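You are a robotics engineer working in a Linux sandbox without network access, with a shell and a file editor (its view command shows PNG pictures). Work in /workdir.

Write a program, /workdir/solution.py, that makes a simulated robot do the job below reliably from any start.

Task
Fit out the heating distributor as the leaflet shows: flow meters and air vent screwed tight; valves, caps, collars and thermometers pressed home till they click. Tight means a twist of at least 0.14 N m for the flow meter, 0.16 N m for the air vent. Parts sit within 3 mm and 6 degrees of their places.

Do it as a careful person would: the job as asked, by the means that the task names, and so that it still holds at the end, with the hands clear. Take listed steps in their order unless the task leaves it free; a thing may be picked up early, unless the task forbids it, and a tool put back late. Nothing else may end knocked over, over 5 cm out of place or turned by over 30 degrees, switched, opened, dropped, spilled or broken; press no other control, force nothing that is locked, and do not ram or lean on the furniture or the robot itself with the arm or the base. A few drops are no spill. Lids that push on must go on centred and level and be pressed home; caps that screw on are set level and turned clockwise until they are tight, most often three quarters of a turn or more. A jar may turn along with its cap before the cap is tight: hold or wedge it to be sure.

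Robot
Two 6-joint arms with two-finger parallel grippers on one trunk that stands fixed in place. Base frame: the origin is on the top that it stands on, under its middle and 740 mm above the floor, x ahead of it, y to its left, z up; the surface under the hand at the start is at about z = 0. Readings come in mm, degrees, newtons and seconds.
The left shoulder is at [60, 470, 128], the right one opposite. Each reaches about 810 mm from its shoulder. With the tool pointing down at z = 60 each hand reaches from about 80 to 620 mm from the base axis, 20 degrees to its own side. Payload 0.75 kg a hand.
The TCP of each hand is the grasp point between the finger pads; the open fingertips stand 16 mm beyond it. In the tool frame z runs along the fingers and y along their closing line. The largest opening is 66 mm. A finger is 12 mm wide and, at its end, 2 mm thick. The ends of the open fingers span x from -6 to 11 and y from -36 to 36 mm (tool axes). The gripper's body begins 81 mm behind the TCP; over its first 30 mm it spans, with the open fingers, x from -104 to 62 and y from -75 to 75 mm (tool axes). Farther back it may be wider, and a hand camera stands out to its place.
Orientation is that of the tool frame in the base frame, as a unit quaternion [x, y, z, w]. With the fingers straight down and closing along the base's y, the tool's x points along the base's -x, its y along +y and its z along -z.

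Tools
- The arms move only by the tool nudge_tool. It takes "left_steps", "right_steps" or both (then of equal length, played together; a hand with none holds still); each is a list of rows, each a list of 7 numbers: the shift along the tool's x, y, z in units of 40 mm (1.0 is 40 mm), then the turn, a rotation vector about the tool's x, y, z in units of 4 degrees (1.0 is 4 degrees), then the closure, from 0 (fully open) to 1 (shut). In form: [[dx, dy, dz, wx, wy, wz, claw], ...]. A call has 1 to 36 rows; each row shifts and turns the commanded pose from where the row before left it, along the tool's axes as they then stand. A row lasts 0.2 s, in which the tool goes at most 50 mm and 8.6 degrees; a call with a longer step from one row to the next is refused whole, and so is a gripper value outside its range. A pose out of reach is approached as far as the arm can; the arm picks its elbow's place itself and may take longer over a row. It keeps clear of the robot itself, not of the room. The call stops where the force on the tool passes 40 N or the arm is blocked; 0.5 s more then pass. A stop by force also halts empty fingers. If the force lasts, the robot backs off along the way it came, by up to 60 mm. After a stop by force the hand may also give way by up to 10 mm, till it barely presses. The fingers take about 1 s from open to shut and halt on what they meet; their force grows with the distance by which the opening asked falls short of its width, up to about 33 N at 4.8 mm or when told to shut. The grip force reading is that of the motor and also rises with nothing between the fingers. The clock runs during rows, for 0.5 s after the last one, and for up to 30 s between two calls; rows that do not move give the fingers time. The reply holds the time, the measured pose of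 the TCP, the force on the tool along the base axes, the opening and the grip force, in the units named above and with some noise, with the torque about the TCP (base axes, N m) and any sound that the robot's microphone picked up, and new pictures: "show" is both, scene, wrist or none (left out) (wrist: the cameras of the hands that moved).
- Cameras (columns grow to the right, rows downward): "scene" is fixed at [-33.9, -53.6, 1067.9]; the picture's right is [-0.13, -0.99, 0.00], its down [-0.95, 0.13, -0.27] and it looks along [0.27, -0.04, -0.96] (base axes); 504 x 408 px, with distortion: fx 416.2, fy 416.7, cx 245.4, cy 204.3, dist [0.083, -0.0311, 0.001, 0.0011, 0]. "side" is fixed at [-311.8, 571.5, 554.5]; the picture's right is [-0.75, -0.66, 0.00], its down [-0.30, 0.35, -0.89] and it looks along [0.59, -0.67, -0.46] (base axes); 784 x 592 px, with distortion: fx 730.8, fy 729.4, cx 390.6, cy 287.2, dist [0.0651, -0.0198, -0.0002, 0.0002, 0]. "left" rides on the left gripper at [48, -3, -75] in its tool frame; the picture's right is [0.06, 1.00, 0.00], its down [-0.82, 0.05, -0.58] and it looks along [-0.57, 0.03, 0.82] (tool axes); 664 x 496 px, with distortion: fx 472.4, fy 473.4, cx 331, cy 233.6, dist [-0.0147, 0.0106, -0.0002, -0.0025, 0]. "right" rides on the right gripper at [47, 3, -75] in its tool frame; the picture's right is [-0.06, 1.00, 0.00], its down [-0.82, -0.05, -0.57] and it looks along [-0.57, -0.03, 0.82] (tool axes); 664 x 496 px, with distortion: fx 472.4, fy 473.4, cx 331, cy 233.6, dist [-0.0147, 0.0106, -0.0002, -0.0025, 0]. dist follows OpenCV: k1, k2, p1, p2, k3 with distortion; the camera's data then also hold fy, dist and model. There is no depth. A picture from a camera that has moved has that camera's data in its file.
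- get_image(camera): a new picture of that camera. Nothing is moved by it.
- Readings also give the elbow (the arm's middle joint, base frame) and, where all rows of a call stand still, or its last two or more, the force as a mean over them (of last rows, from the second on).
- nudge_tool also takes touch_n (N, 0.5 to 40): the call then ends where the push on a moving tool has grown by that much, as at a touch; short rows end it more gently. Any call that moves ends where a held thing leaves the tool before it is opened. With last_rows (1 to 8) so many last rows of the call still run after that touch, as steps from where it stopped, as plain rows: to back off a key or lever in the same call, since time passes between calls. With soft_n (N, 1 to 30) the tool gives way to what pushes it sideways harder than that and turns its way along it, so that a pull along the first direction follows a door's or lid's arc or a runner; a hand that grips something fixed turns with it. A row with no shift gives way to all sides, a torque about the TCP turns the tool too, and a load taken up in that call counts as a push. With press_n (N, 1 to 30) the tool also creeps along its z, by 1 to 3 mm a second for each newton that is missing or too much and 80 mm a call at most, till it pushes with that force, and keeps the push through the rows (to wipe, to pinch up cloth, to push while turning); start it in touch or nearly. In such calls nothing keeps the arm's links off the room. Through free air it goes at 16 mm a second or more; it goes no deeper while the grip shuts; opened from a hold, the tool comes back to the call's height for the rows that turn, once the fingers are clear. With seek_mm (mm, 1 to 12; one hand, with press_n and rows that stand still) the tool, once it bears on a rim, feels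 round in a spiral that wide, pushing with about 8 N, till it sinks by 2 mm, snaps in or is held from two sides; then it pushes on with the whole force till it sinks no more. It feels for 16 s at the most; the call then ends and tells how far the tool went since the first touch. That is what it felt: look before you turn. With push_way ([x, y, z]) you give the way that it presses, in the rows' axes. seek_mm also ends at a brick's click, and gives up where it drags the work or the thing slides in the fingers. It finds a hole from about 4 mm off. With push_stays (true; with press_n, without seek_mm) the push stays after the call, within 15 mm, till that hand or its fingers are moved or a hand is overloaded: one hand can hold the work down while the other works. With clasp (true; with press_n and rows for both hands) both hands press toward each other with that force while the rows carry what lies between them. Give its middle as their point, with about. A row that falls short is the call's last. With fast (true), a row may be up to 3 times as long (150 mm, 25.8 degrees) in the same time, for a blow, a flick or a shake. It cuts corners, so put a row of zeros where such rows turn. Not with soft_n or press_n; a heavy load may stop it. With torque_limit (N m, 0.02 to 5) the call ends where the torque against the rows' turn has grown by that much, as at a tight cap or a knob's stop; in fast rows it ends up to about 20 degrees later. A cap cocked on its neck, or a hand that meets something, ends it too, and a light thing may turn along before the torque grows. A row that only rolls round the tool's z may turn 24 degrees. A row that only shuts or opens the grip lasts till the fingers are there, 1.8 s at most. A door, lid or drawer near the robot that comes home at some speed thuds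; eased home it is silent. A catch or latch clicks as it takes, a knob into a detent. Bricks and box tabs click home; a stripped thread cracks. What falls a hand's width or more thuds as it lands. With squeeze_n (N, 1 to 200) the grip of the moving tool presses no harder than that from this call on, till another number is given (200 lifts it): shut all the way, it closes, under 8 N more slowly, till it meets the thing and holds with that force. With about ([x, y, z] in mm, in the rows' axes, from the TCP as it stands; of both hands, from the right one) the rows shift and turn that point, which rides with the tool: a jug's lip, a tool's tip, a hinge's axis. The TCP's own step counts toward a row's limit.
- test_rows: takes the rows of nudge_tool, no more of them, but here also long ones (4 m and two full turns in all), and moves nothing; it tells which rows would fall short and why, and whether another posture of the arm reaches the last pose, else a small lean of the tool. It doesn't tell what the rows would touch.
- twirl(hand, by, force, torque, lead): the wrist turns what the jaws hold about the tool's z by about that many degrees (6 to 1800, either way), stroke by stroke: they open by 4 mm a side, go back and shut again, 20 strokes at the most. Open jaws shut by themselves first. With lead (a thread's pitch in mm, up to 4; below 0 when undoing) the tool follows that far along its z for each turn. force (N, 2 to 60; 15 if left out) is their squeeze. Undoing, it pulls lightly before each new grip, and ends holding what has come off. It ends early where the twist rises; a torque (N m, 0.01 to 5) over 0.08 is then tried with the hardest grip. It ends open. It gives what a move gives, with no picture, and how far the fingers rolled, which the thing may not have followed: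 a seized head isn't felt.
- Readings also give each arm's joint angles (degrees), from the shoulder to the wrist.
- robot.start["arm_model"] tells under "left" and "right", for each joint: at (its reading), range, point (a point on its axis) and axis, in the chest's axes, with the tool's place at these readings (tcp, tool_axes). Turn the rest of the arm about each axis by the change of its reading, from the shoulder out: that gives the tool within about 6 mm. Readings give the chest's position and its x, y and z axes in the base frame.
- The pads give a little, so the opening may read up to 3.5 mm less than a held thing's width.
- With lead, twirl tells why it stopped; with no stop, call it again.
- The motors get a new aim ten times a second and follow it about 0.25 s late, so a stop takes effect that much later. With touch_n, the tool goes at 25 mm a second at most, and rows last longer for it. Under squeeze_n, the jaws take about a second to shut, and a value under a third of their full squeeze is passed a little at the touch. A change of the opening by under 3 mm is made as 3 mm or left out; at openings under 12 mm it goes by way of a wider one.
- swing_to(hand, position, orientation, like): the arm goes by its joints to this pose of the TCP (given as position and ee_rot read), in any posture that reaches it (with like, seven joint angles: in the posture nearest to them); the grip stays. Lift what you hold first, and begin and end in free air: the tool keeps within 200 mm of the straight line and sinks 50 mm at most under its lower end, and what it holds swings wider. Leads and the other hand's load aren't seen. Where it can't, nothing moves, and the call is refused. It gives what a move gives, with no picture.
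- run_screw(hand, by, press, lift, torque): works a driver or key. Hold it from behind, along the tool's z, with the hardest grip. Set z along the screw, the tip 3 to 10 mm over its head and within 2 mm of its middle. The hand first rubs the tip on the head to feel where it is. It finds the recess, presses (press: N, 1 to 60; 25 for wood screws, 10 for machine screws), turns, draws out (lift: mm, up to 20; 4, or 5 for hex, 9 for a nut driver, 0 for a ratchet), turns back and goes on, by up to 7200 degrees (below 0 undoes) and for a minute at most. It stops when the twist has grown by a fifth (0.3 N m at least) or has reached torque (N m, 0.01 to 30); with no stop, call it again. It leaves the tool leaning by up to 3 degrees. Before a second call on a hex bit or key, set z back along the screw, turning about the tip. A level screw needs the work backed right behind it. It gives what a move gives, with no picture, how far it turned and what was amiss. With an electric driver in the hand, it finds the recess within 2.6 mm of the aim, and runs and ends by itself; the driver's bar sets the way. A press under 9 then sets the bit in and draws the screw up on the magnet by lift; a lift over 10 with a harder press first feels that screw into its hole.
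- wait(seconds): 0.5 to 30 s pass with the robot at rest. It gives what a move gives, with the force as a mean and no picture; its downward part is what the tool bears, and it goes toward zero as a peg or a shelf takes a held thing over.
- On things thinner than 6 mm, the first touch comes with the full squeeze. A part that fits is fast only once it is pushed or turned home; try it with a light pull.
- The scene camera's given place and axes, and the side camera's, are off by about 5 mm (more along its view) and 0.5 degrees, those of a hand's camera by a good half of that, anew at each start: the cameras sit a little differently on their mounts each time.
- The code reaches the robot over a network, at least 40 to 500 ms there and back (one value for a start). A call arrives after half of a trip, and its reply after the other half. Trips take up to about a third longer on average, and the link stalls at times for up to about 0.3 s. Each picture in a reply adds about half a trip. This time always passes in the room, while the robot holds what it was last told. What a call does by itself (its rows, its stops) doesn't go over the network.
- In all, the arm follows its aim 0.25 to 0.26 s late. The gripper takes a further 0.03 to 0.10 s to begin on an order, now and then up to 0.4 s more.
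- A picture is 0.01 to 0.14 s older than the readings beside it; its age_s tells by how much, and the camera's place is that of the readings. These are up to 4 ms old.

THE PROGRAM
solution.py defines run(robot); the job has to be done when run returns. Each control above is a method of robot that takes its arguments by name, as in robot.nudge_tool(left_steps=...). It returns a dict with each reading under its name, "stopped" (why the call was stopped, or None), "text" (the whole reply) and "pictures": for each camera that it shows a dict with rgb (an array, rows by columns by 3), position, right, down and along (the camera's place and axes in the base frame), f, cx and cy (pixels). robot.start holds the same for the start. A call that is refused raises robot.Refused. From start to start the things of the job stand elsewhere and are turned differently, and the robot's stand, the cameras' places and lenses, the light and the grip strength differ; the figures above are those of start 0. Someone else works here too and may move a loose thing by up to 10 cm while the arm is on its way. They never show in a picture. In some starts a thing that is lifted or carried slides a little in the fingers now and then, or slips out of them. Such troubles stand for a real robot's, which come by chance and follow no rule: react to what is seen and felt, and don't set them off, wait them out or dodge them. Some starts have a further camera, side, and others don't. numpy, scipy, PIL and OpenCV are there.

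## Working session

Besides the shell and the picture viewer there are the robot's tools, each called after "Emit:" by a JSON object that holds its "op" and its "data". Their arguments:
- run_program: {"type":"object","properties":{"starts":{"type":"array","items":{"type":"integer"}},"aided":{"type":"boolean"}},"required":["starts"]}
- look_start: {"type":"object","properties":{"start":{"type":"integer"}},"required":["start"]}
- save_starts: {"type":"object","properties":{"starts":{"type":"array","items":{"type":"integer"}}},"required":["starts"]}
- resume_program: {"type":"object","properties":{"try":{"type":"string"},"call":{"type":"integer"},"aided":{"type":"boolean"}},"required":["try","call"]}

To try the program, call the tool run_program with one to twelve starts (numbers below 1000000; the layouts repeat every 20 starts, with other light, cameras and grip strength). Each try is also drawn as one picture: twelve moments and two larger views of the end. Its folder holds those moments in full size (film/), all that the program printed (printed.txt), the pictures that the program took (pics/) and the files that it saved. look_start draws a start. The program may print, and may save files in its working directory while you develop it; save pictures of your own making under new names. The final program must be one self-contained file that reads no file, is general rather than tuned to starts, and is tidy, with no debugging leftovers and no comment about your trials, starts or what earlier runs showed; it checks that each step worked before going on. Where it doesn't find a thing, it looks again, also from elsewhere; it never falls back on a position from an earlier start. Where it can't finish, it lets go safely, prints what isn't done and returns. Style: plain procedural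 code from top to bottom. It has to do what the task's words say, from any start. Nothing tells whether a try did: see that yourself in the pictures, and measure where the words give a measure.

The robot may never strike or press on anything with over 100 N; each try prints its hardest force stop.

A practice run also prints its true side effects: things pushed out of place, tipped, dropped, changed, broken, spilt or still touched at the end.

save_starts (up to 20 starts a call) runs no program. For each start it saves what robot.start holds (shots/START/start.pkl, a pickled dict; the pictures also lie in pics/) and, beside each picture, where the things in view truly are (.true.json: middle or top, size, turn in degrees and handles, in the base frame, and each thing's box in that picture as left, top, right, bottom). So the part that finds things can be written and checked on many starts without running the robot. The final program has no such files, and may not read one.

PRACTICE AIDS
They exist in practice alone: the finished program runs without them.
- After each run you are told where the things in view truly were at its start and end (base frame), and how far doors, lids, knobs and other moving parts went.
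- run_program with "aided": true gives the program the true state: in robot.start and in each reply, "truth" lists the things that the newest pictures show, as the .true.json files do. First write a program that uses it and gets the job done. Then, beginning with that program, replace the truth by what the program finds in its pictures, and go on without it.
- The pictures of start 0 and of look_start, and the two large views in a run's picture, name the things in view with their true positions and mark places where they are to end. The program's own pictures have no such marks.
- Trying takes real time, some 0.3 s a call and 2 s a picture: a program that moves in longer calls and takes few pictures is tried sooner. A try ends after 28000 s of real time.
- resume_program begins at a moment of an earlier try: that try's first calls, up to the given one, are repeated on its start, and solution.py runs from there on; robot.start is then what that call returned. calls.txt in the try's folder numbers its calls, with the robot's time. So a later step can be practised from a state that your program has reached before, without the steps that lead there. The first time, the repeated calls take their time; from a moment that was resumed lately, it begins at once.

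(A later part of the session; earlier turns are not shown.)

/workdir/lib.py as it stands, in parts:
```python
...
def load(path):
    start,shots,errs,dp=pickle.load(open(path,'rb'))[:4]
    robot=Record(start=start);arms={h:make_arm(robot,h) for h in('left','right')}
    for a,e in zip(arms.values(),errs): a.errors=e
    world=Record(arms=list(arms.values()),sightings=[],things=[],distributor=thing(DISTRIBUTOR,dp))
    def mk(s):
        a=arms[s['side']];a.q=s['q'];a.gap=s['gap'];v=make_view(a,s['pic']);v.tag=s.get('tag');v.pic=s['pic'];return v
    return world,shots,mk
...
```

```bash
cd /workdir; cat src/i_plan.py src/j_hands.py; cat k0.py h0.py h1.py
```

```text
# ---------------------------------------------------------------- seats and grasps

PAD = np.array([4.0, 0, 9.0])        # the middle of the finger pads, in the tool frame
TIPS = FINGER_POINTS[FINGER_POINTS[:, 2] > -10]


def seat(kind, x, y, mouth, home, twist=None):
    """A part's place on the distributor: its foot enters at the height mouth and ends at home."""
    return Record(shape=kind, x=x, y=y, mouth=mouth, home=home, twist=twist, part=None, done=False)


def leaflet():
    """The seats, step by step as the leaflet numbers them."""
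    return [[seat(FLOW_METER, FLOW_BAR, y, 84, 74, 0.14) for y in CIRCUITS],
            [seat(AIR_VENT, FLOW_BAR, VENT_END, 84, 74, 0.16)],
            [seat(COLLAR, FLOW_BAR, y, 136, 86) for y in CIRCUITS],
            [seat(VALVE, RETURN_BAR, y, 90, 72) for y in CIRCUITS[::-1]],
            [seat(CAP, RETURN_BAR, y, 106, 85.2) for y in CIRCUITS[::-1]],
            [seat(RED_THERMOMETER, FLOW_BAR, WELL_END, 94, 72.4), seat(BLUE_THERMOMETER, RETURN_BAR, WELL_END, 94, 72.4)]]


def seated(world, place, foot, spin=0):
    """The pose of a part over its seat, with its foot at that height."""
    return world.distributor.pose @ pose((place.x, place.y, foot + place.shape.half - MIDDLE), (0, 0, spin))


def grasp(kind, lean):
    """The hand in a part's frame, leaning by that much from the part's axis."""
    hand = hand_pose((0, 0, 0), 0, lean) @ pose(-PAD)
    if abs(lean) > 70:
        return raised(hand, kind.grip.mean())
    return raised(hand, kind.grip[0] + 1 - apply(hand, TIPS)[:, 2].min())


def cheapest(offers, room, enough=4.0):
    """Of offers (cost first), the one that is cheapest once a lack of room is counted in; or None."""
    best = None
    for offer in sorted((offer for offer in offers if np.isfinite(offer[0])), key=lambda offer: offer[0]):
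        if best and offer[0] >= best[0]:
            break
        spare = room(*offer[1:])
        cost = offer[0] + 4 * (1 - min(spare, enough) / enough) ** 2
        if spare > 0 and (best is None or cost < best[0]):
            best = (cost, *offer[1:])
    return best


def side_room(world, hand, gap, held=None, spared=()):
    """Like clearance, but the fingertips may come close to the tray."""
    above_tray = apply(hand, both_sides(TIPS, gap))[:, 2].min() - TRAY_FLOOR - 0.8
    return clearance(world, hand, gap, held, spared, floor=TRAY_FLOOR - 4) if above_tray > 0 else above_tray


def plan_setting(world, arm, place, in_hand):
    """The turn at which a part, held as in_hand, is best set into its seat: (cost, spin) or None."""
    held = thing(place.shape, in_hand)

    def hand(foot, spin):
        return seated(world, place, foot, spin) @ inverse(in_hand)

    def room(spin):
        return min(clearance(world, hand(place.mouth + 12, spin), place.shape.width, held) - 2,
                   *(clearance(world, hand(foot, spin), place.shape.width + 9) for foot in (place.mouth, deepest)))

    deepest = max(place.home, place.mouth - 20)
    return cheapest([(strain(arm, hand(place.mouth + 12, spin)) + 0.1 * strain(arm, hand(deepest, spin)), spin)
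                     for spin in range(0, 360, 10)], room)


def grasps_of(world, arm, item, leans):
    """Ways to take a thing: (cost, hand pose, opening), for each lean that has one."""
    kind, axis = item.shape.bare, item.pose[:3, 2]
    upright = abs(axis[2]) > 0.97
    frame = leaning(item.pose[:3, 3], bearing(axis), angle_between(axis, UP))

    def room(hand, gap):
        return min(side_room(world, along(hand, -back), gap, spared=[item]) + back / 10 for back in (0, 12, 30))

    ways = {}
    for lean in leans:
        offers = []
        for spin in range(0, 360, 15) if upright else (0, 180, 12, -12, 168, 192):
            hand = frame @ pose(turn=(0, 0, spin)) @ grasp(kind, lean)
            if hand[2, 2] < -0.6:
                askew = 0 if upright or spin % 180 == 0 else 1.5
                lift = max(0, TRAY_FLOOR + 1.3 - apply(hand, both_sides(TIPS, kind.width + 14))[:, 2].min())
                cost = strain(arm, hand) + askew + (lift / 3) ** 2 if lift < 5 else np.inf
                offers += [(cost + tight, raised(hand, lift), kind.width + spare) for spare, tight in ((14, 0), (7, 1))]
        ways[lean] = cheapest(offers, room)
    return {lean: way for lean, way in ways.items() if way}


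def plan_move(world, item, place):
    """How best to bring a loose part to its seat in one go, or None."""
    best = None
    for arm, lean in product(world.arms, sorted(range(-70, 71, 5), key=abs)):
        slant = (lean / 35) ** 2
        if best and slant > best.cost:
            continue
        taking = grasps_of(world, arm, item, [lean]).get(lean)
        setting = taking and plan_setting(world, arm, place, inverse(grasp(place.shape, lean)))
        if setting and (best is None or slant + taking[0] + setting[0] < best.cost):
            best = Record(cost=slant + taking[0] + setting[0], arm=arm, lean=lean, hand=taking[1], gap=taking[2], spin=setting[1])
    return best


# ---------------------------------------------------------------- handling

HOVER = 25          # how far over its seat's mouth a part is held for the last look


def refit(views, item, others, spread):
    hunt(views, item, others, spread, 5)
    found = fit(views, [item], others, spread)
    item.pose = found.pose
    return found


def sight_held(view, shift, turn):
    """Measure how the part lies in the fingers. The answer is the part as it stands in the room."""
    arm = view.arm
    hand = tool(arm, view.q)
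    item = thing(arm.held.shape, hand @ arm.held.pose)
    found = refit([view], item, [], spread_of((shift, 0.4, shift), (1, turn, 1), hand))
    arm.held.pose, item.quality = inverse(hand) @ item.pose, found.quality
    return item


def track_distributor(world, view, others):
    """Follow the distributor, which may have slid on the bench."""
    model = thing(world.distributor.shape, world.distributor.pose)
    found = refit([view], model, others, spread_of((2.5, 2.5, 0.2), (0.03, 0.03, 0.8)))
    world.distributor.pose = pose((*found.pose[:2, 3], MIDDLE), (0, 0, bearing(found.pose[:3, 0])))
    return found


def take(robot, world, item, plan):
    arm, kind = plan.arm, item.shape.bare
    open_to(arm, WIDEST)
    view = arrive(robot, world, arm, along(plan.hand, -50), plan.hand)
    found = refit([view], item, neighbours(world, item), resting_spread(item, 1.5))
    _, hand, gap = grasps_of(world, arm, item, [plan.lean])[plan.lean]
    open_to(arm, gap)
    glide(robot, arm, along(hand, -20))
    glide(robot, arm, hand, 5)
    set_gap(robot, arm, 0, squeeze_n=200)
    arm.held = thing(kind, inverse(grasp(kind, plan.lean)))
    forget(world, item)
    glide(robot, arm, raised(tool(arm), 30))
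    return found


def foot_of(world, arm, place):
    """Where the held part's foot is: sideways from its seat's axis, and its height."""
    part = inverse(world.distributor.pose) @ tool(arm) @ arm.held.pose
    return apply(part, (0, 0, -place.shape.half)) - (place.x, place.y, -MIDDLE)


def bring(robot, world, arm, place, spin):
    def hand(foot):
        return seated(world, place, foot, spin) @ inverse(arm.held.pose)

    view = arrive(robot, world, arm, hand(place.mouth + HOVER), hand(place.mouth))
    part = sight_held(view, 1.5, 3)
    track_distributor(world, view, [part])
    follow(robot, arm, straight_line(arm, hand(place.mouth + HOVER - 4), hand(place.mouth + 3), 4))
    return hand


def push_down(robot, arm, force, rows, **options):
    return send(robot, arm, np.zeros((rows, 6)), press_n=force, push_way=list(-tool(arm)[2, :3]), **options)

ERR0=[0.405, -0.445, 0.22, -0.555, 1.223, -2.538, 0.008, 0.08, 0.192, 0.042, -0.013, 1.045, 1.249, 0.591, 0.688, -4.061, 0.105, 0.481, 0.002, -1.424, -0.303, 0.14, 4.018, 1.571, 1.386, 0.009, 0.011, 0.032, 0.156, 0.027, -1.026, 1.344, 0.11, -0.027, -3.652, 0.02, -0.171, -0.002, 284.807, -48.809, 84.721, 0.082]
def known(robot):
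    arms=[make_arm(robot,s) for s in('left','right')]
    arms[0].errors,arms[1].errors=np.array(ERR0[:19]),np.array(ERR0[19:38])
    for a,m in zip(arms,[[[0.05924, -0.8163, -0.57459, 47.79988], [0.99824, 0.04854, 0.03396, -3.03673], [0.00017, -0.57559, 0.81774, -75.65368], [0.0, 0.0, 0.0, 1.0]], [[-0.06157, -0.81667, -0.57381, 47.44649], [0.9981, -0.05066, -0.03501, 3.08749], [-0.00048, -0.57488, 0.81824, -75.45859], [0.0, 0.0, 0.0, 1.0]]]): a.drawn_mount=np.array(m)
    return Record(arms=arms,sightings=[],things=[thing(RESTS[k][0],np.array(T)) for k,T in [(14, [[1.0, 0.0081, 0.0014, 233.6838], [-0.0082, 0.9997, 0.021, 177.6491], [-0.0013, -0.0211, 0.9998, 16.2616], [0.0, 0.0, 0.0, 1.0]]), (14, [[1.0, -0.0003, -0.0053, 290.3238], [0.0003, 0.9999, -0.0102, 279.1118], [0.0053, 0.0101, 0.9999, 16.5942], [0.0, 0.0, 0.0, 1.0]]), (21, [[0.9993, 0.0171, -0.0326, 402.3101], [-0.0177, 0.9997, -0.0173, 264.939], [0.0323, 0.0179, 0.9993, 21.7124], [0.0, 0.0, 0.0, 1.0]]), (5, [[1.0, 0.0027, 0.0002, 331.4759], [-0.0027, 0.9999, 0.013, 342.9215], [-0.0002, -0.013, 0.9999, 20.9466], [0.0, 0.0, 0.0, 1.0]]), (6, [[-0.0365, 0.9336, -0.3564, 318.6596], [-0.1037, -0.3583, -0.9278, 229.8101], [-0.9939, 0.0031, 0.1099, 13.6598], [0.0, 0.0, 0.0, 1.0]]), (10, [[0.9999, -0.0106, 0.0012, 331.1394], [0.0106, 0.9996, 0.0244, 186.622], [-0.0014, -0.0244, 0.9997, 7.6897], [0.0, 0.0, 0.0, 1.0]]), (9, [[0.9996, 0.0178, -0.0237, 329.0428], [-0.018, 0.9998, -0.0069, 263.9943], [0.0236, 0.0073, 0.9997, 8.5435], [0.0, 0.0, 0.0, 1.0]]), (14, [[0.9993, 0.0019, 0.0376, 260.1661], [-0.0017, 1.0, -0.0046, 343.6541], [-0.0376, 0.0045, 0.9993, 17.6369], [0.0, 0.0, 0.0, 1.0]]), (6, [[-0.1884, 0.3388, -0.9218, 232.6076], [-0.072, -0.9408, -0.3311, 290.4334], [-0.9795, 0.004, 0.2016, 14.2821], [0.0, 0.0, 0.0, 1.0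]]), (11, [[0.9998, 0.0038, 0.0183, 253.8603], [-0.004, 1.0, 0.0079, -363.6444], [-0.0183, -0.008, 0.9998, 9.0805], [0.0, 0.0, 0.0, 1.0]]), (17, [[0.9997, 0.0222, -0.0113, 394.3413], [-0.0224, 0.9997, -0.0095, -285.2331], [0.0111, 0.0097, 0.9999, 22.9091], [0.0, 0.0, 0.0, 1.0]]), (3, [[0.9999, 0.0076, -0.0088, 394.9186], [-0.0076, 1.0, 0.0024, -442.2543], [0.0089, -0.0023, 1.0, 34.7752], [0.0, 0.0, 0.0, 1.0]]), (1, [[-0.1249, -0.1955, 0.9727, 304.5596], [-0.0652, 0.9799, 0.1886, -338.984], [-0.99, -0.0399, -0.1352, 14.0036], [0.0, 0.0, 0.0, 1.0]]), (1, [[0.0752, -0.7416, 0.6666, 323.0264], [0.046, 0.6704, 0.7406, -244.4728], [-0.9961, -0.0251, 0.0845, 17.639], [0.0, 0.0, 0.0, 1.0]]), (9, [[0.9999, -0.0123, -0.0065, 324.1075], [0.0124, 0.9999, 0.0117, -363.1057], [0.0064, -0.0118, 0.9999, 11.648], [0.0, 0.0, 0.0, 1.0]]), (9, [[0.9999, -0.0002, -0.0114, 324.1991], [0.0002, 1.0, -0.0003, -285.7895], [0.0114, 0.0003, 0.9999, 9.5197], [0.0, 0.0, 0.0, 1.0]]), (10, [[0.9998, 0.007, -0.0169, 324.5975], [-0.0071, 0.9999, -0.0076, -363.946], [0.0169, 0.0078, 0.9998, 5.2043], [0.0, 0.0, 0.0, 1.0]]), (11, [[1.0, 0.004, 0.0053, 240.193], [-0.004, 1.0, -0.0047, -259.4457], [-0.0053, 0.0047, 1.0, 7.6392], [0.0, 0.0, 0.0, 1.0]]), (11, [[1.0, -0.0034, 0.0004, 253.5622], [0.0034, 1.0, 0.0027, -441.7025], [-0.0004, -0.0027, 1.0, 9.7039], [0.0, 0.0, 0.0, 1.0]]), (0, [[0.9998, 0.0083, -0.0173, 323.3323], [-0.0083, 1.0, 0.0013, -441.5022], [0.0173, -0.0012, 0.9998, 35.9723], [0.0, 0.0, 0.0, 1.0]])]],distributor=thing(DISTRIBUTOR,pose(ERR0[38:41],(0,0,ERR0[41]))))


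# ---- dev harness
import pickle, time, os, traceback, copy
np.set_printoptions(suppress=True, linewidth=220, precision=2, formatter={'float': lambda x: f'{x:.2f}'})
SHOTS, CALLS, MARKS, STATE = [], [], {}, Record(tag='', world=None, truth=[], base=0)


class Logged:
    def __init__(self, robot):
        self.robot, self.start, self.Refused = robot, robot.start, robot.Refused

    def __getattr__(self, name):
        method = getattr(self.robot, name)

        def call(**args):
            t = time.time()
            reply = method(**args)
            rows = len(args.get('left_steps') or args.get('right_steps') or [])
            CALLS.append(dict(name=name, args=args, wall=time.time() - t, rows=rows, tag=STATE.tag, at=t,
                              reply={k: v for k, v in reply.items() if k != 'pictures'}))
            if reply.get('truth'):
                STATE.truth = reply['truth']
            return reply
        return call


_make_view = make_view


def make_view(arm, pic):
    SHOTS.append(dict(side=arm.side, q=arm.q, gap=arm.gap, pic=pic, tag=STATE.tag, call=STATE.base + len(CALLS), errors=arm.errors.copy(),
                      held=copy.deepcopy(arm.held), things=[(t.shape.name, t.shape.nest is not None, t.pose.copy()) for t in STATE.world.things] if STATE.world else []))
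    return _make_view(arm, pic)


def mark(name):
    STATE.tag = name
    MARKS[name] = (STATE.base + len(CALLS), pickle.dumps(STATE.world))
    print('##', name, 'call', STATE.base + len(CALLS))


def relink(world):
    kinds = [r[0] for r in RESTS] + [r[0].bare for r in RESTS] + [METER_NEST, VENT_NEST, VALVE_NEST, STEM_NEST]
    def same(s):
        return next(k for k in kinds if k.name == s.name and k.solids.shape == s.solids.shape and np.allclose(k.half, s.half, atol=1.1) and abs(k.solids[0, 4] - s.solids[0, 4]) < .6)
    for t in world.things + [a.held for a in world.arms if a.held]:
        t.shape = same(t.shape)
    for step in getattr(world, 'steps', []):
        for place in step:
            place.shape = same(place.shape)
    world.distributor.shape = DISTRIBUTOR
    return world


def restore(path, name):
    STATE.base, blob = pickle.load(open(path, 'rb'))[name]
    STATE.world = relink(pickle.loads(blob))
    return STATE.world


def dump(robot):
    w = STATE.world
    pickle.dump((robot.start, SHOTS, [a.errors for a in w.arms], w.distributor.pose), open('log.pkl', 'wb'))
    pickle.dump(CALLS, open('calls.pkl', 'wb'))
    pickle.dump(MARKS, open('marks.pkl', 'wb'))


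def ax(T):
    return np.r_[T[:3, 3], bearing(T[:3, 2]), angle_between(T[:3, 2], UP)]


def true_near(T):
    near = [t for t in STATE.truth if 'centre' in t and t['name'] != 'heating distributor']
    t = min(near, key=lambda t: length(np.array(t['centre']) - T[:3, 3])) if near else None
    return t and (t['name'], t['centre'], t['yaw'], t['tilt'])


def run(robot):
    robot = Logged(robot)
    try:
        experiment(robot)
    except Exception:
        traceback.print_exc()
    dump(robot)


def extra(r):
    return ' | '.join(l for l in r['text'].split('\n') if not l.startswith(('left_', 'right_', 'chest', 'time_s', 'left joints', 'right joints')))


def traced(name, report):
    plain = globals()[name]
    def call(*args, **kw):
        out = plain(*args, **kw)
        print(' ', name, report(out, *args, **kw))
        return out
    globals()[name] = call


traced('sight_held', lambda it, v, *a: f'{ax(v.arm.held.pose)} q {it.quality:.2f} world {ax(it.pose)} {true_near(it.pose)}')
traced('track_distributor', lambda f, w, *a: f'{difference(pose(), w.distributor.pose)[[0, 1, 5]]} q {f.quality:.2f} n {f.count} ' + str([(t['centre'], t['yaw']) for t in STATE.truth if t['name'] == 'heating distributor']))
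traced('take', lambda f, r, w, it, plan: f'{ax(it.pose)} q {f.quality:.2f} gap {plan.arm.gap} lean {plan.lean} {plan.arm.side}')
traced('bring', lambda h, r, w, arm, place, spin: f'foot {foot_of(w, arm, place)} q {np.degrees(arm.q).round()} F {arm.force}')
```

```bash
cd /workdir; cat x1.py; echo -----; cat x5.py; echo ------; cat x6.py; echo -----; cat lib.py; echo ----; cat t7.py
```

```text
import pickle, time
def run(robot):
    arms=[make_arm(robot,s) for s in('left','right')]
    world=Record(arms=arms,sightings=[],things=[],distributor=thing(DISTRIBUTOR,pose((305,0,MIDDLE))))
    shots=[];np.set_printoptions(suppress=True,precision=2,linewidth=200)
    global make_view
    mv=make_view
    def make_view(arm,pic):
        shots.append(dict(side=arm.side,q=arm.q,gap=arm.gap,pic=pic,tag=tag));return mv(arm,pic)
    tag='cal'
    try:
        for a in arms: park(robot,world,a)
        for a in arms:
            sg=1 if a.side=='right' else -1
            for k,(y,d,turn,tilt,mg) in enumerate([(0,270,-20,10,50),(-40,200,-70,-10,30),(-30,190,40,10,25),(40,190,0,25,20),(-50,170,150,-50,20),(-50,170,-110,-45,20),(-60,170,-60,35,20),(-30,170,80,-40,20)]):
                v=view_from(robot,world,a,apply(world.distributor.pose,(0,y*sg,0)),d,turn*sg,tilt,mg)
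                f=sight_fingers(v)
                g=search_distributor(v) if k==0 else sight_distributor(v,world.distributor.pose,spread_of(6/k,2/k))
                print(a.side,k,np.degrees(a.q).round(),a.force.round(),round(f.quality,2),round(g.quality,2),g.count,difference(world.distributor.pose,g.pose))
                if f.quality>.62: keep_sighting(world,v,f,True)
                if g.quality>.55:
                    keep_sighting(world,v,g)
                    if len(world.sightings)<3: world.distributor.pose=g.pose
                    calibrate(world)
            print(a.errors,difference(pose(),world.distributor.pose))
            park(robot,world,a)
        T={}
        for c in('scene','side'):
            for t in robot.get_image(camera=c)['truth']: T[(t['name'],tuple(t['centre']))]=t
        K={'flow meter':FLOW_METER,'air vent':AIR_VENT,'locking collar':COLLAR,'valve insert':VALVE,'valve cap':CAP,'red thermometer':RED_THERMOMETER,'blue thermometer':BLUE_THERMOMETER}
        for t in T.values():
            if t['name'] in K: world.things.append(thing(K[t['name']],leaning(t['centre'],t['yaw'],t['tilt'])))
        for a in arms:
            sg=1 if a.side=='right' else -1;tag='over'
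            for y in(255,375): view_from(robot,world,a,np.array([325,world.distributor.pose[1,3]-sg*y,10]),330,0,-25)
            done=set()
            for it in world.things:
                key=(it.shape.name,it.pose[2,2]>.9)
                if it.pose[1,3]*sg>0 or key in done: continue
                done.add(key);tag=(it.shape.name,it.pose)
                for turn,tilt in[(0,25),(90,0),(-90,-10),(0,-30)]:
                    try: view_from(robot,world,a,it.pose[:3,3],125,turn,tilt,12)
                    except Setback as e: print(e)
            park(robot,world,a)
    except Exception:
        import traceback;traceback.print_exc()
    pickle.dump((robot.start,shots,[a.errors for a in arms],world.distributor.pose),open('log.pkl','wb'))
-----


def experiment(robot):
    world = restore('/workdir/runs/013_start0/marks.pkl', 'collar released'); STATE.base = 81
    arm = world.arms[1]
    read(arm, robot.start)
    arm.sense = np.zeros(6); arm.aim = arm.q + lead(arm, arm.q); open_to(arm, 19)
    glide(robot, arm, raised(tool(arm), 70)); open_to(arm, 66)
    place = world.steps[0][2]
    world.distributor.shape = joined(world.distributor.shape, COLLAR, (place.x, place.y, 90 + 6 - MIDDLE))
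    track_distributor(world, view_from(robot, world, arm, seated(world, place, 90)[:3, 3], 140, -50, 20), [])
    world.steps[2][2].home = 90
    for place, kind, straddle, top in ((world.steps[3][2], VALVE, 10, 28), (world.steps[4][2], CAP, 10, 27), (world.steps[5][1], BLUE_THERMOMETER, 10, 33), (world.steps[1][0], AIR_VENT, 0, 0)):
        mark(kind.name)
        plan, item = min(((plan_move(world, t, place), t) for t in world.things if t.shape.bare is kind and t.pose[2, 2] > .9), key=lambda o: o[0].cost if o[0] else 1e9)
        if plan.arm is not arm:
            park(robot, world, arm)
        arm = plan.arm
        take(robot, world, item, plan)
        hand = bring(robot, world, arm, place, plan.spin)
        mark(kind.name + ' in')
        def state(name, r):
            print('  ', name, r['time_s'], foot_of(world, arm, place), 'F', arm.force, arm.gap, true_near(tool(arm) @ arm.held.pose)[1:], extra(r))
        state('enter', follow(robot, arm, straight_line(arm, hand(place.mouth + 2), hand(place.mouth - 5), 1.5), free=False))
        now = foot_of(world, arm, place)[2]
        if kind is not AIR_VENT:
            state('sink', follow(robot, arm, straight_line(arm, hand(now), hand(place.home - 3), 3), free=False, touch_n=8))
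        sight_held(look(robot, arm), 1, 1.5)
        foot = foot_of(world, arm, place)[2]
        relax(robot, arm)
        state('open', set_gap(robot, arm, kind.width + 10))
        arm.held = None
        mark(kind.name + ' released')
        if straddle:
            yaw = bearing(-tool(arm)[:3, 0])
            def tips(z):
                return hand_pose((*seated(world, place, 0)[:2, 3], z), yaw) @ pose((-4.5, 0, -17))
            glide(robot, arm, tips(foot + top + 14))
            open_to(arm, straddle)
            follow(robot, arm, [arm.q] * 2 + run_up(arm, tips(foot + top + 9), tips(foot)))
            for force in (16, 28, 38):
                z = along(tool(arm), 17)[2, 3]
                r = follow(robot, arm, straight_line(arm, tips(z), tips(place.home + top - 20), 2), free=False, touch_n=force)
                print('   press', force, r['time_s'], 'foot', (along(tool(arm), 17)[:3, 3] - along(tips(top), 17)[:3, 3]), arm.force, true_near(seated(world, place, foot))[1:], extra(r))
                if 'snap' in r['text'] and kind is not VALVE:
                    break
        glide(robot, arm, raised(tool(arm), 60))
        world.distributor.shape = joined(world.distributor.shape, kind, (place.x, place.y, place.home + kind.half - MIDDLE))
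        open_to(arm, 66)
        view_from(robot, world, arm, seated(world, place, place.home)[:3, 3], 130, 0, 20)
        print('  true', true_near(seated(world, place, place.home)))
    mark('end')
------


def experiment(robot):
    world = restore('/workdir/runs/014_start0/marks.pkl', 'end')
    arm, place = world.arms[1], world.steps[1][0]
    world.distributor.shape = shape('d', world.distributor.shape.solids, world.distributor.shape.rings)
    for p, kind, foot in ((world.steps[0][2], FLOW_METER, 74), (world.steps[2][2], COLLAR, 90), (world.steps[4][2], CAP, 85.5), (world.steps[5][1], BLUE_THERMOMETER, 74.5), (place, AIR_VENT, 78.5)):
        world.distributor.shape = joined(DISTRIBUTOR if kind is FLOW_METER else world.distributor.shape, kind, (p.x, p.y, foot + kind.half - MIDDLE))
    def hand(foot, roll):
        q = readings_for(arm, hand_pose((*seated(world, place, 0)[:2, 3], foot + 29 + 17), 0))
        return tool(arm, np.r_[q[:5], np.radians(roll)])
    def state(name, r):
        print(name, 't', r['time_s'], 'roll', round(np.degrees(arm.q[5])), 'off', tool(arm)[:3, 3] - hand(78.5, 0)[:3, 3], 'F', arm.force.round(), 'Mz', r['right_moment'][2], 'gap', arm.gap,
              true_near(seated(world, place, 78))[1:], extra(r)[:70])
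    open_to(arm, 66)
    track_distributor(world, arrive(robot, world, arm, hand(78.5 + 55, -135), hand(78.5, -135)), [])
    open_to(arm, 38)
    glide(robot, arm, hand(78.5 + 20, -135))
    state('down', glide(robot, arm, hand(78.5, -135), 5))
    relax(robot, arm)
    for stroke in range(7):
        state('shut', set_gap(robot, arm, 0))
        r = send(robot, arm, [(0, 0, 0.1, 0, 0, 22.5)] * 12 + [(0,) * 6], torque_limit=0.15)
        state(' turn', r)
        if r['stopped']:
            break
        open_to(arm, 38)
        state('back', send(robot, arm, [(0,) * 6] + [(0, 0, 0, 0, 0, -22.5)] * 12))
    mark('tight')
    open_to(arm, 38)
    back = -min(90, np.degrees(arm.q[5]) + 135)
    state('back', send(robot, arm, [(0,) * 6] + [(0, 0, 0, 0, 0, back / 4)] * 4))
    state('shut', set_gap(robot, arm, 0))
    for k in range(7):
        state(' more', send(robot, arm, [(0, 0, 0, 0, 0, 1.5 if k < 4 else 10)] * 2 + [(0,) * 6] * 2))
    state('open', set_gap(robot, arm, 38, show='wrist'))
-----
# dev: loads the production sources into this namespace
import glob,pickle,json,time,sys
for _f in sorted(glob.glob('/workdir/src/[a-y]_*.py')): exec(compile(open(_f).read(),_f,'exec'))
from mont import mont
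np.set_printoptions(suppress=True,linewidth=220,precision=2,formatter={'float':lambda x:f'{x:6.2f}'})
def bgr(pic):
    K=np.array([[pic["f"],0,pic["cx"]],[0,pic.get("fy",pic["f"]),pic["cy"]],[0,0,1]])
    return cv2.undistort(np.ascontiguousarray(pic['rgb'][:,:,::-1]),K,np.array(pic['dist'],float))
def view_bgr(v): return bgr(v.pic)
def draw(v,things,others=[],sc=1,im=None,col=(0,255,0)):
    if im is None: im=cv2.resize(view_bgr(v),None,fx=sc,fy=sc,interpolation=cv2.INTER_CUBIC)
    eye=camera(v)
    if things:
        for u in project(v,eye,visible_edges(v,eye,things,others)[0]): cv2.circle(im,tuple((((u+.5)*sc-.5)*16).astype(int)),12,col,-1,cv2.LINE_AA,4)
    return im
def colour_bgr(v):
    return np.clip(100+np.moveaxis(v.colours,0,2)@(np.array([[100]*3,[0,220,255],[0,0,255],[255,0,0],[0,0,0],[255,255,255]])-100),0,255).astype(np.uint8)
def truth(i):
    T={}
    for f in glob.glob(f'/workdir/shots/{i%20}/pics/*.true.json'):
        for t in json.load(open(f))['things']: T[(t['name'],tuple(t['centre']))]=t
    return list(T.values())
def load(path):
    start,shots,errs,dp=pickle.load(open(path,'rb'))[:4]
    robot=Record(start=start);arms={h:make_arm(robot,h) for h in('left','right')}
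    for a,e in zip(arms.values(),errs): a.errors=e
    world=Record(arms=list(arms.values()),sightings=[],things=[],distributor=thing(DISTRIBUTOR,dp))
    def mk(s):
        a=arms[s['side']];a.q=s['q'];a.gap=s['gap'];v=make_view(a,s['pic']);v.tag=s.get('tag');v.pic=s['pic'];return v
    return world,shots,mk
KINDS={k.name:k for k in(FLOW_METER,AIR_VENT,COLLAR,VALVE,CAP,RED_THERMOMETER,BLUE_THERMOMETER)}
def crop(v,im,pt,sc,w=130,h=130):
    u=(project(v,camera(v),pt)*sc).astype(int);im=cv2.copyMakeBorder(im,*[int(300*sc)]*4,0);u+=int(300*sc)
    return im[u[1]-int(h*sc):u[1]+int(h*sc),u[0]-int(w*sc):u[0]+int(w*sc)]
def axis(T): return np.r_[T[:3,3],bearing(T[:3,2]),angle_between(T[:3,2],UP)]
----
from lib import *
exec(open('k0.py').read())
start=pickle.load(open('shots/0/start.pkl','rb'));world=known(Record(start=start))
for step in leaflet():
    for pl in step:
        t=time.time();opts=[(plan_move(world,it,pl),it) for it in world.things if it.shape.bare is pl.shape and not it.seat]
        for p,it in opts:
            print(pl.shape.name,pl.y,axis(it.pose),p and (round(p.cost,1),p.arm.side,p.lean,p.spin,round(p.gap),np.degrees(joints(p.arm,p.hand)).round(),np.degrees(joints(p.arm,seated(world,pl,pl.mouth,p.spin)@grasp(pl.shape,p.lean))).round()))
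        print(round(time.time()-t,1))
        p,it=min(opts,key=lambda o:o[0].cost if o[0] else 1e9);forget(world,it);n=thing(pl.shape,seated(world,pl,pl.home));n.seat=pl;world.things.append(n)
```

View /workdir/start0/pics/000_scene.png

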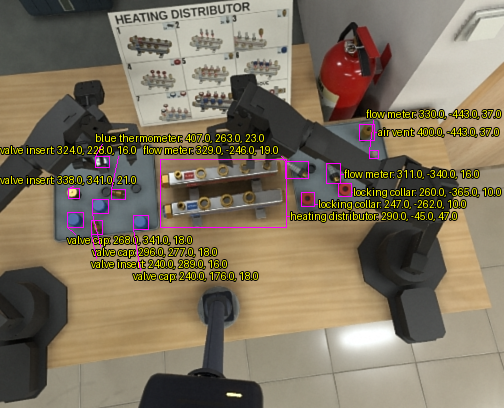

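View /workdir/start0/pics/000_side.png

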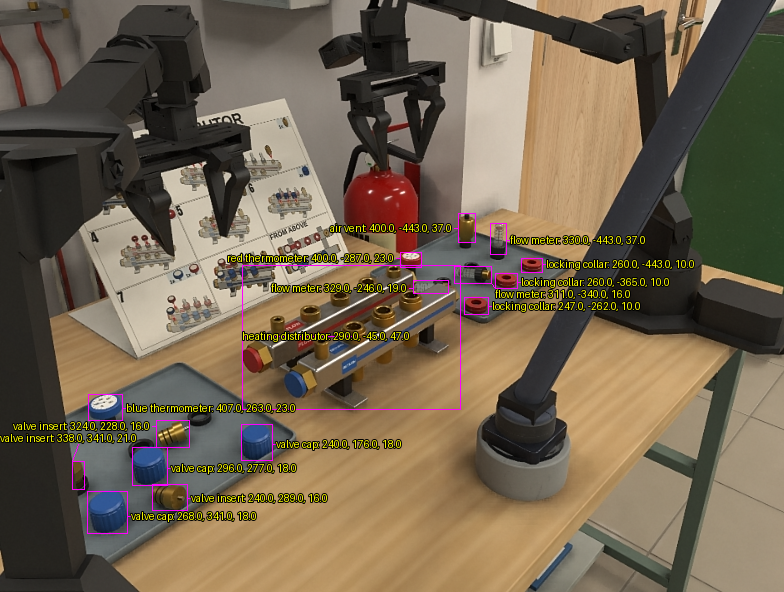

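```bash
cd /workdir; cut -c1-230 runs/016_start0/printed.txt; echo; cut -c1-250 runs/014_start0/printed.txt; python3 -c "
import pickle
C=pickle.load(open('runs/014_start0/calls.pkl','rb'))
for c in C:
    if 'snap' in c['reply']['text']: print({k:v for k,v in c['reply'].items() if k!='truth'}); break
"
```

```text
  track_distributor [286.20 -49.95 0.32] q 0.56 n 604 [([292.0, -46.0, 47.0], -90.0)]
down t 385.4 roll -135 off [0.70 -0.57 -0.58] F [1.00 4.00 6.00] Mz -0.05 gap 37.6 ([332.0, -163.0, 109.0], -161.0, 0) 
shut t 387.9 roll -135 off [0.82 -0.27 -0.97] F [1.00 0.00 -0.00] Mz -0.01 gap 28.9 ([332.0, -163.0, 109.0], -160.0, 0) 
 turn t 391.4 roll 134 off [0.03 0.49 -2.18] F [-6.00 -6.00 -3.00] Mz 0.13 gap 28.9 ([332.0, -164.0, 108.0], -70.0, 0) 
back t 395.1 roll -134 off [0.72 -0.21 -1.80] F [4.00 5.00 1.00] Mz -0.05 gap 37.8 ([332.0, -164.0, 108.0], -70.0, 0) 
shut t 396.4 roll -135 off [0.62 -0.19 -1.77] F [0.00 1.00 -0.00] Mz -0.05 gap 28.9 ([332.0, -164.0, 108.0], -70.0, 0) 
 turn t 401.5 roll 135 off [0.13 0.19 -2.58] F [0.00 1.00 0.00] Mz 0.03 gap 28.9 ([332.0, -163.0, 107.0], 20.0, 0) 
back t 405.3 roll -135 off [0.65 -0.08 -2.25] F [3.00 4.00 1.00] Mz -0.05 gap 37.8 ([332.0, -163.0, 107.0], 20.0, 0) 
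shut t 406.6 roll -135 off [1.04 -0.23 -2.42] F [1.00 0.00 0.00] Mz 0.05 gap 28.9 ([332.0, -163.0, 107.0], 20.0, 0) 
 turn t 411.7 roll 134 off [0.06 0.76 -3.29] F [0.00 1.00 -0.00] Mz 0.09 gap 28.9 ([332.0, -164.0, 106.0], 111.0, 0) 
back t 415.5 roll -135 off [0.83 -0.59 -2.97] F [1.00 2.00 -0.00] Mz -0.05 gap 37.8 ([332.0, -163.0, 106.0], 111.0, 0) 
shut t 416.9 roll -135 off [0.65 -0.26 -2.93] F [2.00 3.00 1.00] Mz -0.06 gap 28.9 ([332.0, -164.0, 106.0], 111.0, 0) 
 turn t 421.8 roll 130 off [0.15 -0.11 -3.87] F [-1.00 1.00 -0.00] Mz -0.31 gap 28.9 ([332.0, -163.0, 105.0], -153.0, 0) stopped in row 13 (right hand): the torque grew by the amount asked; t
## tight call 168
back t 423.9 roll 39 off [-0.15 -0.26 -3.82] F [-3.00 -2.00 -2.00] Mz 0.03 gap 37.8 ([332.0, -163.0, 105.0], -153.0, 0) 
shut t 425.2 roll 39 off [-0.07 -0.30 -3.77] F [1.00 1.00 1.00] Mz -0.02 gap 28.9 ([332.0, -163.0, 105.0], -153.0, 0) 
 more t 426.9 roll 40 off [-0.06 -0.32 -3.78] F [-1.00 -2.00 0.00] Mz 0.34 gap 28.9 ([332.0, -163.0, 105.0], -155.0, 0) 
 more t 428.6 roll 43 off [0.04 -0.31 -3.77] F [2.00 1.00 2.00] Mz 0.37 gap 28.9 ([332.0, -163.0, 105.0], -158.0, 0) 
 more t 430.2 roll 46 off [-0.06 -0.32 -3.79] F [1.00 1.00 1.00] Mz 0.42 gap 28.9 ([332.0, -163.0, 105.0], -160.0, 0) 
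 more t 432.1 roll 48 off [-0.06 -0.30 -3.76] F [0.00 -0.00 0.00] Mz 0.49 gap 28.9 ([332.0, -163.0, 105.0], -160.0, 0) 
 more t 433.7 roll 68 off [-0.66 -0.12 -3.78] F [-0.00 -1.00 1.00] Mz 0.58 gap 28.9 ([332.0, -163.0, 105.0], -160.0, 0) 
 more t 435.4 roll 89 off [-1.15 0.97 -3.67] F [1.00 1.00 2.00] Mz 0.52 gap 28.7 ([332.0, -163.0, 105.0], -160.0, 0) 
 more t 437.1 roll 110 off [-3.34 4.77 -3.48] F [-0.00 4.00 -0.00] Mz 0.18 gap 27.9 ([332.0, -164.0, 105.0], -161.0, 0) 
open t 438.4 roll 110 off [-0.40 1.94 -3.69] F [2.00 4.00 0.00] Mz 0.04 gap 37.8 ([332.0, -164.0, 105.0], -161.0, 0) 

  track_distributor [286.59 -50.22 0.33] q 0.53 n 369 [([291.0, -46.0, 47.0], -90.0)]
## valve insert call 83
  take [330.79 343.02 20.92 -134.15 0.42] q 0.58 gap 22.2 lean 5 left
  sight_held [4.60 0.14 17.82 -163.89 174.82] q 0.52 world [245.28 7.08 131.05 -145.90 2.03] ('valve insert', [250.0, 5.0, 130.0], -130.0, 2)
  track_distributor [286.66 -49.74 0.18] q 0.62 n 479 [([291.0, -46.0, 47.0], -90.0)]
  bring foot [0.84 -0.30 95.15] q [-68.00 39.00 59.00 -1.00 76.00 7.00] F [0.30 -2.00 4.80]
## valve insert in call 91
   enter 218.3 [-0.15 0.22 85.63] F [0.80 -2.90 5.40] 22.0 ([251.0, 4.0, 101.0], -132.0, 0) 
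   sink 220.6 [-0.31 0.79 74.58] F [-3.40 7.90 -4.60] 22.0 ([251.0, 5.0, 90.0], -132.0, 0) stopped in row 6 (left hand): the force on the tool changed by as much as was asked; the commanded pose now lies on the row's line, as far along as the tool go
  sight_held [5.33 -0.22 16.83 179.18 173.56] q 0.39 world [245.43 7.82 94.25 -26.23 2.51] ('valve insert', [251.0, 5.0, 92.0], -132.0, 1)
   open 224.5 [-2.25 3.17 77.65] F [-4.21 9.95 -3.54] 33.1 ([251.0, 4.0, 90.0], -132.0, 0) 
## valve insert released call 96
   press 16 233.5 foot [1.45 0.28 73.98] [-4.20 11.40 -4.00] ([251.0, 4.0, 90.0], -132.0, 0) stopped in row 11 (left hand): the force on the tool changed by as much as was asked; the commanded pose now lies on the row's line, as far along as the tool
   press 28 236.8 foot [0.82 1.84 74.33] [-5.60 12.40 -3.60] ([251.0, 4.0, 89.0], -132.0, 0) heard: snap | stopped in row 10 (left hand): the force on the tool changed by as much as was asked; the commanded pose now lies on the row's line, as far alo
   press 38 240.4 foot [0.49 0.22 72.90] [0.70 0.20 35.20] ([251.0, 4.0, 89.0], -132.0, 0) 
  true ('valve insert', [251.0, 4.0, 89.0], -132.0, 0)
## cap call 103
  take [261.23 342.97 17.24 -8.42 0.29] q 0.50 gap 31.5 lean 5 left
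  sight_held [4.14 0.03 8.03 -176.92 174.94] q 0.57 world [245.86 8.47 144.82 -131.10 0.98] ('valve cap', [251.0, 7.0, 144.0], -121.0, 1)
  track_distributor [286.69 -49.80 0.29] q 0.59 n 554 [([291.0, -46.0, 47.0], -90.0)]
  bring foot [0.48 -1.34 111.13] q [-68.00 39.00 58.00 -0.00 77.00 5.00] F [0.90 -3.80 4.90]
## cap in call 110
   enter 267.6 [-0.50 0.28 100.98] F [1.50 -2.80 5.60] 31.5 ([251.0, 5.0, 114.0], -123.0, 1) 
   sink 269.1 [-0.95 0.33 97.96] F [0.60 -3.60 1.60] 31.5 ([250.0, 4.0, 111.0], -123.0, 0) stopped in row 2 (left hand): the force on the tool changed by as much as was asked; the commanded pose now lies on the row's line, as far along as the tool go
  sight_held [4.09 0.05 7.98 -175.67 175.19] q 0.57 world [245.45 6.36 111.42 112.60 0.19] ('valve cap', [250.0, 4.0, 111.0], -123.0, 0)
   open 273.1 [-0.77 0.28 96.79] F [3.86 -10.22 2.75] 42.6 ([252.0, 4.0, 100.0], -122.0, 0) 
## cap released call 115
   press 16 281.6 foot [0.35 -1.30 86.97] [-2.20 3.40 -1.60] ([251.0, 4.0, 100.0], -122.0, 0) stopped in row 15 (left hand): the force on the tool changed by as much as was asked; the commanded pose now lies on the row's line, as far along as the too
   press 28 285.2 foot [-0.70 0.67 86.70] [-5.40 14.50 -6.10] ([251.0, 4.0, 99.0], -122.0, 0) heard: snap | stopped in row 10 (left hand): the force on the tool changed by as much as was asked; the commanded pose now lies on the row's line, as far al
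  true ('valve cap', [251.0, 4.0, 99.0], -122.0, 0)
## blue thermometer call 121
  take [401.27 265.28 23.46 -109.45 0.85] q 0.78 gap 34.6 lean -5 left
  sight_held [2.32 0.24 22.92 -14.14 174.36] q 0.77 world [241.21 62.08 136.75 -151.10 0.92] ('blue thermometer', [246.0, 60.0, 136.0], -21.0, 2)
  track_distributor [286.50 -49.88 0.16] q 0.53 n 569 [([291.0, -46.0, 47.0], -90.0)]
  bring foot [0.43 -0.90 97.88] q [-66.00 36.00 62.00 -0.00 86.00 8.00] F [1.00 -2.60 5.30]
## blue thermometer in call 128
   enter 312.0 [-0.35 -0.03 88.62] F [1.30 -4.90 7.00] 34.6 ([251.0, 60.0, 104.0], -21.0, 0) 
   sink 314.3 [-0.28 0.05 79.40] F [-4.90 12.70 -9.40] 34.6 ([251.0, 60.0, 95.0], -21.0, 0) stopped in row 7 (left hand): the force on the tool changed by as much as was asked; the commanded pose now lies on the row's line, as far along as the tool g
  sight_held [2.26 0.27 22.92 -15.50 174.14] q 0.78 world [245.96 62.06 95.83 114.71 0.34] ('blue thermometer', [251.0, 60.0, 95.0], -21.0, 0)
   open 318.5 [-1.14 2.44 80.71] F [-5.70 11.85 -5.90] 45.6 ([251.0, 60.0, 95.0], -21.0, 0) 
## blue thermometer released call 133
   press 16 324.9 foot [-0.85 -0.71 87.04] [3.30 -8.40 4.30] ([251.0, 60.0, 95.0], -21.0, 0) stopped in row 2 (left hand): the force on the tool changed by as much as was asked; the commanded pose now lies on the row's line, as far along as the tool 
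   press 28 329.3 foot [-0.74 1.51 75.08] [-3.80 8.70 -2.20] ([251.0, 60.0, 91.0], -21.0, 1) heard: snap | stopped in row 16 (left hand): the force on the tool changed by as much as was asked; the commanded pose now lies on the row's line, as far alo
  true ('blue thermometer', [251.0, 60.0, 91.0], -21.0, 1)
## air vent call 139
  take [393.88 -441.91 36.88 150.23 0.00] q 0.56 gap 28.7 lean -10 right
  sight_held [3.36 -0.01 14.59 0.26 170.39] q 0.61 world [326.96 -162.22 141.19 80.48 0.29] ('air vent', [332.0, -164.0, 141.0], -160.0, 0)
  track_distributor [285.30 -49.86 1.04] q 0.52 n 128 [([291.0, -46.0, 47.0], -90.0)]
  bring foot [-0.83 0.67 87.57] q [51.00 31.00 72.00 -4.00 86.00 -2.00] F [1.00 3.10 5.30]
## air vent in call 147
   enter 365.3 [-0.55 -0.84 78.37] F [-0.80 2.20 8.20] 28.7 ([332.0, -163.0, 109.0], -161.0, 0) 
  sight_held [3.34 0.00 14.64 0.41 170.34] q 0.62 world [326.86 -161.92 108.81 20.31 0.08] ('air vent', [332.0, -163.0, 109.0], -161.0, 0)
   open 369.4 [-0.48 -0.79 78.39] F [2.73 4.47 -0.38] 39.7 ([332.0, -163.0, 109.0], -161.0, 0) 
## air vent released call 151
  true ('air vent', [332.0, -163.0, 109.0], -161.0, 0)
## end call 153
{'stopped': "stopped in row 10 (left hand): the force on the tool changed by as much as was asked; the commanded pose now lies on the row's line, as far along as the tool got", 'text': "time_s: 236.8\nleft_position: [249.7, -4.4, 118.4]\nleft_ee_rot: [0.605, 0.796, -0.002, 0.016]\nleft_contact_force: [-5.6, 12.4, -3.6]\nleft_moment: [-0.25, -0.17, 0.03]\nleft_finger_gap: 10.1\nleft_grasp_force: 0.1\nleft_joint angles: [68.5, 31.4, 0.0, 65.3, -0.9, 81.6, -5.8]\nleft_elbow: [135.9, 277.0, 353.1]\nright_position: [293.7, -477.3, 238.1]\nright_ee_rot: [-0.021, 0.999, -0.034, 0.011]\nright_contact_force: [-1.3, -0.7, -1.8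]\nright_moment: [0.04, -0.07, 0.0]\nright_finger_gap: 65.9\nright_grasp_force: 0.1\nright_joint angles: [1.5, -24.6, 0.0, 112.4, -3.9, 91.0, -1.1]\nright_elbow: [-11.2, -472.1, 425.8]\nleft joints allow a turn about the tool's z of: [170.0, -180.0]\nchest position: [0.0, 0.1, 128.0]\nchest axes: [[1.0, 0.0, 0.0], [0.0, 1.0, 0.0], [0.0, 0.0, 1.0]]\nheard: snap\nstopped in row 10 (left hand): the force on the tool changed by as much as was asked; the commanded pose now lies on the row's line, as far along as the tool got", 'time_s': 236.8, 'left_position': [249.7, -4.4, 118.4], 'left_ee_rot': [0.605, 0.796, -0.002, 0.016], 'left_contact_force': [-5.6, 12.4, -3.6], 'left_moment': [-0.25, -0.17, 0.03], 'left_finger_gap': 10.1, 'left_grasp_force': 0.1, 'left_joint angles': [68.5, 31.4, 0.0, 65.3, -0.9, 81.6, -5.8], 'left_elbow': [135.9, 277.0, 353.1], 'right_position': [293.7, -477.3, 238.1], 'right_ee_rot': [-0.021, 0.999, -0.034, 0.011], 'right_contact_force': [-1.3, -0.7, -1.8], 'right_moment': [0.04, -0.07, 0.0], 'right_finger_gap': 65.9, 'right_grasp_force': 0.1, 'right_joint angles': [1.5, -24.6, 0.0, 112.4, -3.9, 91.0, -1.1], 'right_elbow': [-11.2, -472.1, 425.8], "left joints allow a turn about the tool's z of": [170.0, -180.0], 'chest position': [0.0, 0.1, 128.0], 'chest axes': [[1.0, 0.0, 0.0], [0.0, 1.0, 0.0], [0.0, 0.0, 1.0]], 'heard': 'snap', 'stopped in row 10 (left hand)': "the force on the tool changed by as much as was asked; the commanded pose now lies on the row's line, as far along as the tool got"}
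```

```bash
cd /workdir; for r in 011 012 013; do echo == $r; cut -c1-220 runs/${r}_start0/printed.txt | tail -45; done
```

```text
== 011
== 012
  track_distributor [286.64 -49.99 0.15] q 0.55 n 384 [([291.0, -46.0, 47.0], -90.0)]
## collar call 32
  take [253.39 -441.67 10.40 -139.65 0.78] q 0.69 gap 33.1 lean 0 right
  sight_held [3.27 0.01 11.75 -144.10 179.61] q 0.64 world [328.56 -106.08 168.43 100.01 0.51] ('locking collar', [334.0, -108.0, 169.0], -51.0, 1)
  track_distributor [286.42 -50.10 0.62] q 0.56 n 270 [([291.0, -46.0, 47.0], -90.0)]
  bring foot [-0.50 0.78 139.41] q [55.00 31.00 66.00 -4.00 81.00 1.00] F [2.90 2.80 5.40]
## collar in call 39
   enter 163.4 [0.25 -0.49 132.07] F [1.80 3.70 5.70] 33.1 ([332.0, -108.0, 138.0], -48.0, 1) 
   3 166.0 [0.47 -0.49 115.78] F [1.57 2.69 6.44] 33.1 ([332.0, -108.0, 122.0], -48.0, 1) 
   6 168.5 [0.18 -0.04 94.96] F [-0.06 2.50 6.98] 33.1 ([332.0, -107.0, 101.0], -48.0, 1) 
   10 171.0 [0.05 0.07 91.05] F [0.06 4.33 15.36] 33.1 ([332.0, -107.0, 97.0], -48.0, 2) 
   15 173.4 [0.05 0.26 90.99] F [0.75 5.70 19.63] 33.1 ([332.0, -107.0, 97.0], -48.0, 1) 
   20 176.0 [-0.22 -0.15 89.77] F [-2.80 1.03 24.26] 33.1 ([332.0, -107.0, 96.0], -48.0, 0) heard: snap
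   25 178.5 [1.10 1.81 86.05] F [-4.63 -0.55 26.89] 32.5 ([332.0, -107.0, 96.0], -44.0, 0) 
   30 181.0 [4.15 5.57 71.85] F [-5.63 -0.81 28.74] 28.5 ([332.0, -107.0, 96.0], -40.0, 0) 
  sight_held [4.85 -1.55 12.20 28.43 177.65] q 0.15 world [331.23 -102.41 77.24 -141.46 4.94] ('locking collar', [332.0, -107.0, 96.0], -40.0, 0)
   relax 183.5 [4.66 3.52 71.26] F [-3.60 1.98 30.52] 28.3 ([332.0, -107.0, 96.0], -40.0, 0) 
## collar released call 50
Traceback (most recent call last):
  File "solution.py", line 1237, in run
    experiment(robot)
    ~~~~~~~~~~^^^^^^^
  File "solution.py", line 1293, in experiment
    glide(robot, arm, raised(tool(arm), 60))
    ~~~~~^^^^^^^^^^^^^^^^^^^^^^^^^^^^^^^^^^^
  File "solution.py", line 390, in glide
    return unhindered(follow(robot, arm, straight_line(arm, tool(arm), goal, pace), **options))
  File "solution.py", line 385, in unhindered
    raise Setback("the arm was stopped: " + reply["stopped"])
<run_path>.Setback: the arm was stopped: stopped in row 2 (right hand): the force on the tool passed its limit at 47 N (the readings are from after the stop); the commanded pose is now the measured one
== 013
  track_distributor [286.84 -49.85 0.10] q 0.55 n 385 [([291.0, -46.0, 47.0], -90.0)]
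## collar call 64
  take [253.32 -441.86 10.41 -157.36 0.34] q 0.68 gap 32.9 lean 0 right
  sight_held [3.64 0.00 11.93 179.45 179.54] q 0.62 world [327.65 -106.30 167.91 110.66 0.89] ('locking collar', [333.0, -108.0, 168.0], -48.0, 1)
  track_distributor [286.29 -50.04 0.53] q 0.54 n 255 [([291.0, -46.0, 47.0], -90.0)]
  bring foot [0.73 -0.17 139.37] q [55.00 31.00 66.00 -4.00 81.00 3.00] F [1.20 2.80 6.00]
## collar in call 71
   enter 163.6 [-0.63 0.14 130.50] F [2.10 3.50 6.20] 32.9 ([331.0, -107.0, 137.0], -48.0, 1) 
   sink 167.8 [-0.20 -0.53 91.62] F [-1.50 -2.50 -2.30] 32.7 ([332.0, -108.0, 98.0], -47.0, 2) stopped in row 15 (right hand): the force on the tool changed by as much as was asked; the commanded pose now lies on the row
  sight_held [3.54 -0.08 12.14 -172.49 177.33] q 0.49 world [326.47 -106.41 99.64 42.75 2.59] ('locking collar', [331.0, -108.0, 100.0], -47.0, 2)
   open 171.8 [-0.36 -1.17 99.77] F [-2.32 -2.82 -4.93] 43.7 ([332.0, -108.0, 105.0], -146.0, 0) 
## collar released call 76
   press 12 178.9 foot [-1.46 -1.77 92.84] [-8.80 -11.80 -4.00] ([331.0, -108.0, 98.0], -49.0, 0) stopped in row 10 (right hand): the force on the tool changed by as much as was asked; the commanded pose now lies on the 
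   press 20 181.6 foot [0.21 0.43 92.00] [-6.00 -10.30 -4.10] ([332.0, -107.0, 98.0], -49.0, 0) stopped in row 9 (right hand): the force on the tool changed by as much as was asked; the commanded pose now lies on the row
   press 30 185.2 foot [1.24 2.79 90.96] [0.90 2.30 24.30] ([332.0, -107.0, 96.0], -49.0, 1) heard: snap
Traceback (most recent call last):
  File "solution.py", line 1237, in run
    experiment(robot)
    ~~~~~~~~~~^^^^^^^
  File "solution.py", line 1306, in experiment
    glide(robot, arm, raised(tool(arm), 60))
    ~~~~~^^^^^^^^^^^^^^^^^^^^^^^^^^^^^^^^^^^
  File "solution.py", line 390, in glide
    return unhindered(follow(robot, arm, straight_line(arm, tool(arm), goal, pace), **options))
                      ~~~~~~^^^^^^^^^^^^^^^^^^^^^^^^^^^^^^^^^^^^^^^^^^^^^^^^^^^^^^^^^^^^^^^^^^
  File "solution.py", line 354, in follow
    reply = steer(robot, arm, aims, **options)
  File "solution.py", line 341, in steer
    reply = send(robot, arm, steps[first:first + 36], show=show if first + 36 >= len(steps) else "none", **options)
  File "solution.py", line 328, in send
    reply = robot.nudge_tool(**{arm.side + "_steps": rows}, **options)
  File "solution.py", line 1173, in call
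    reply = method(**args)
Refused: row 1 steps farther than a row can; nothing moved
```

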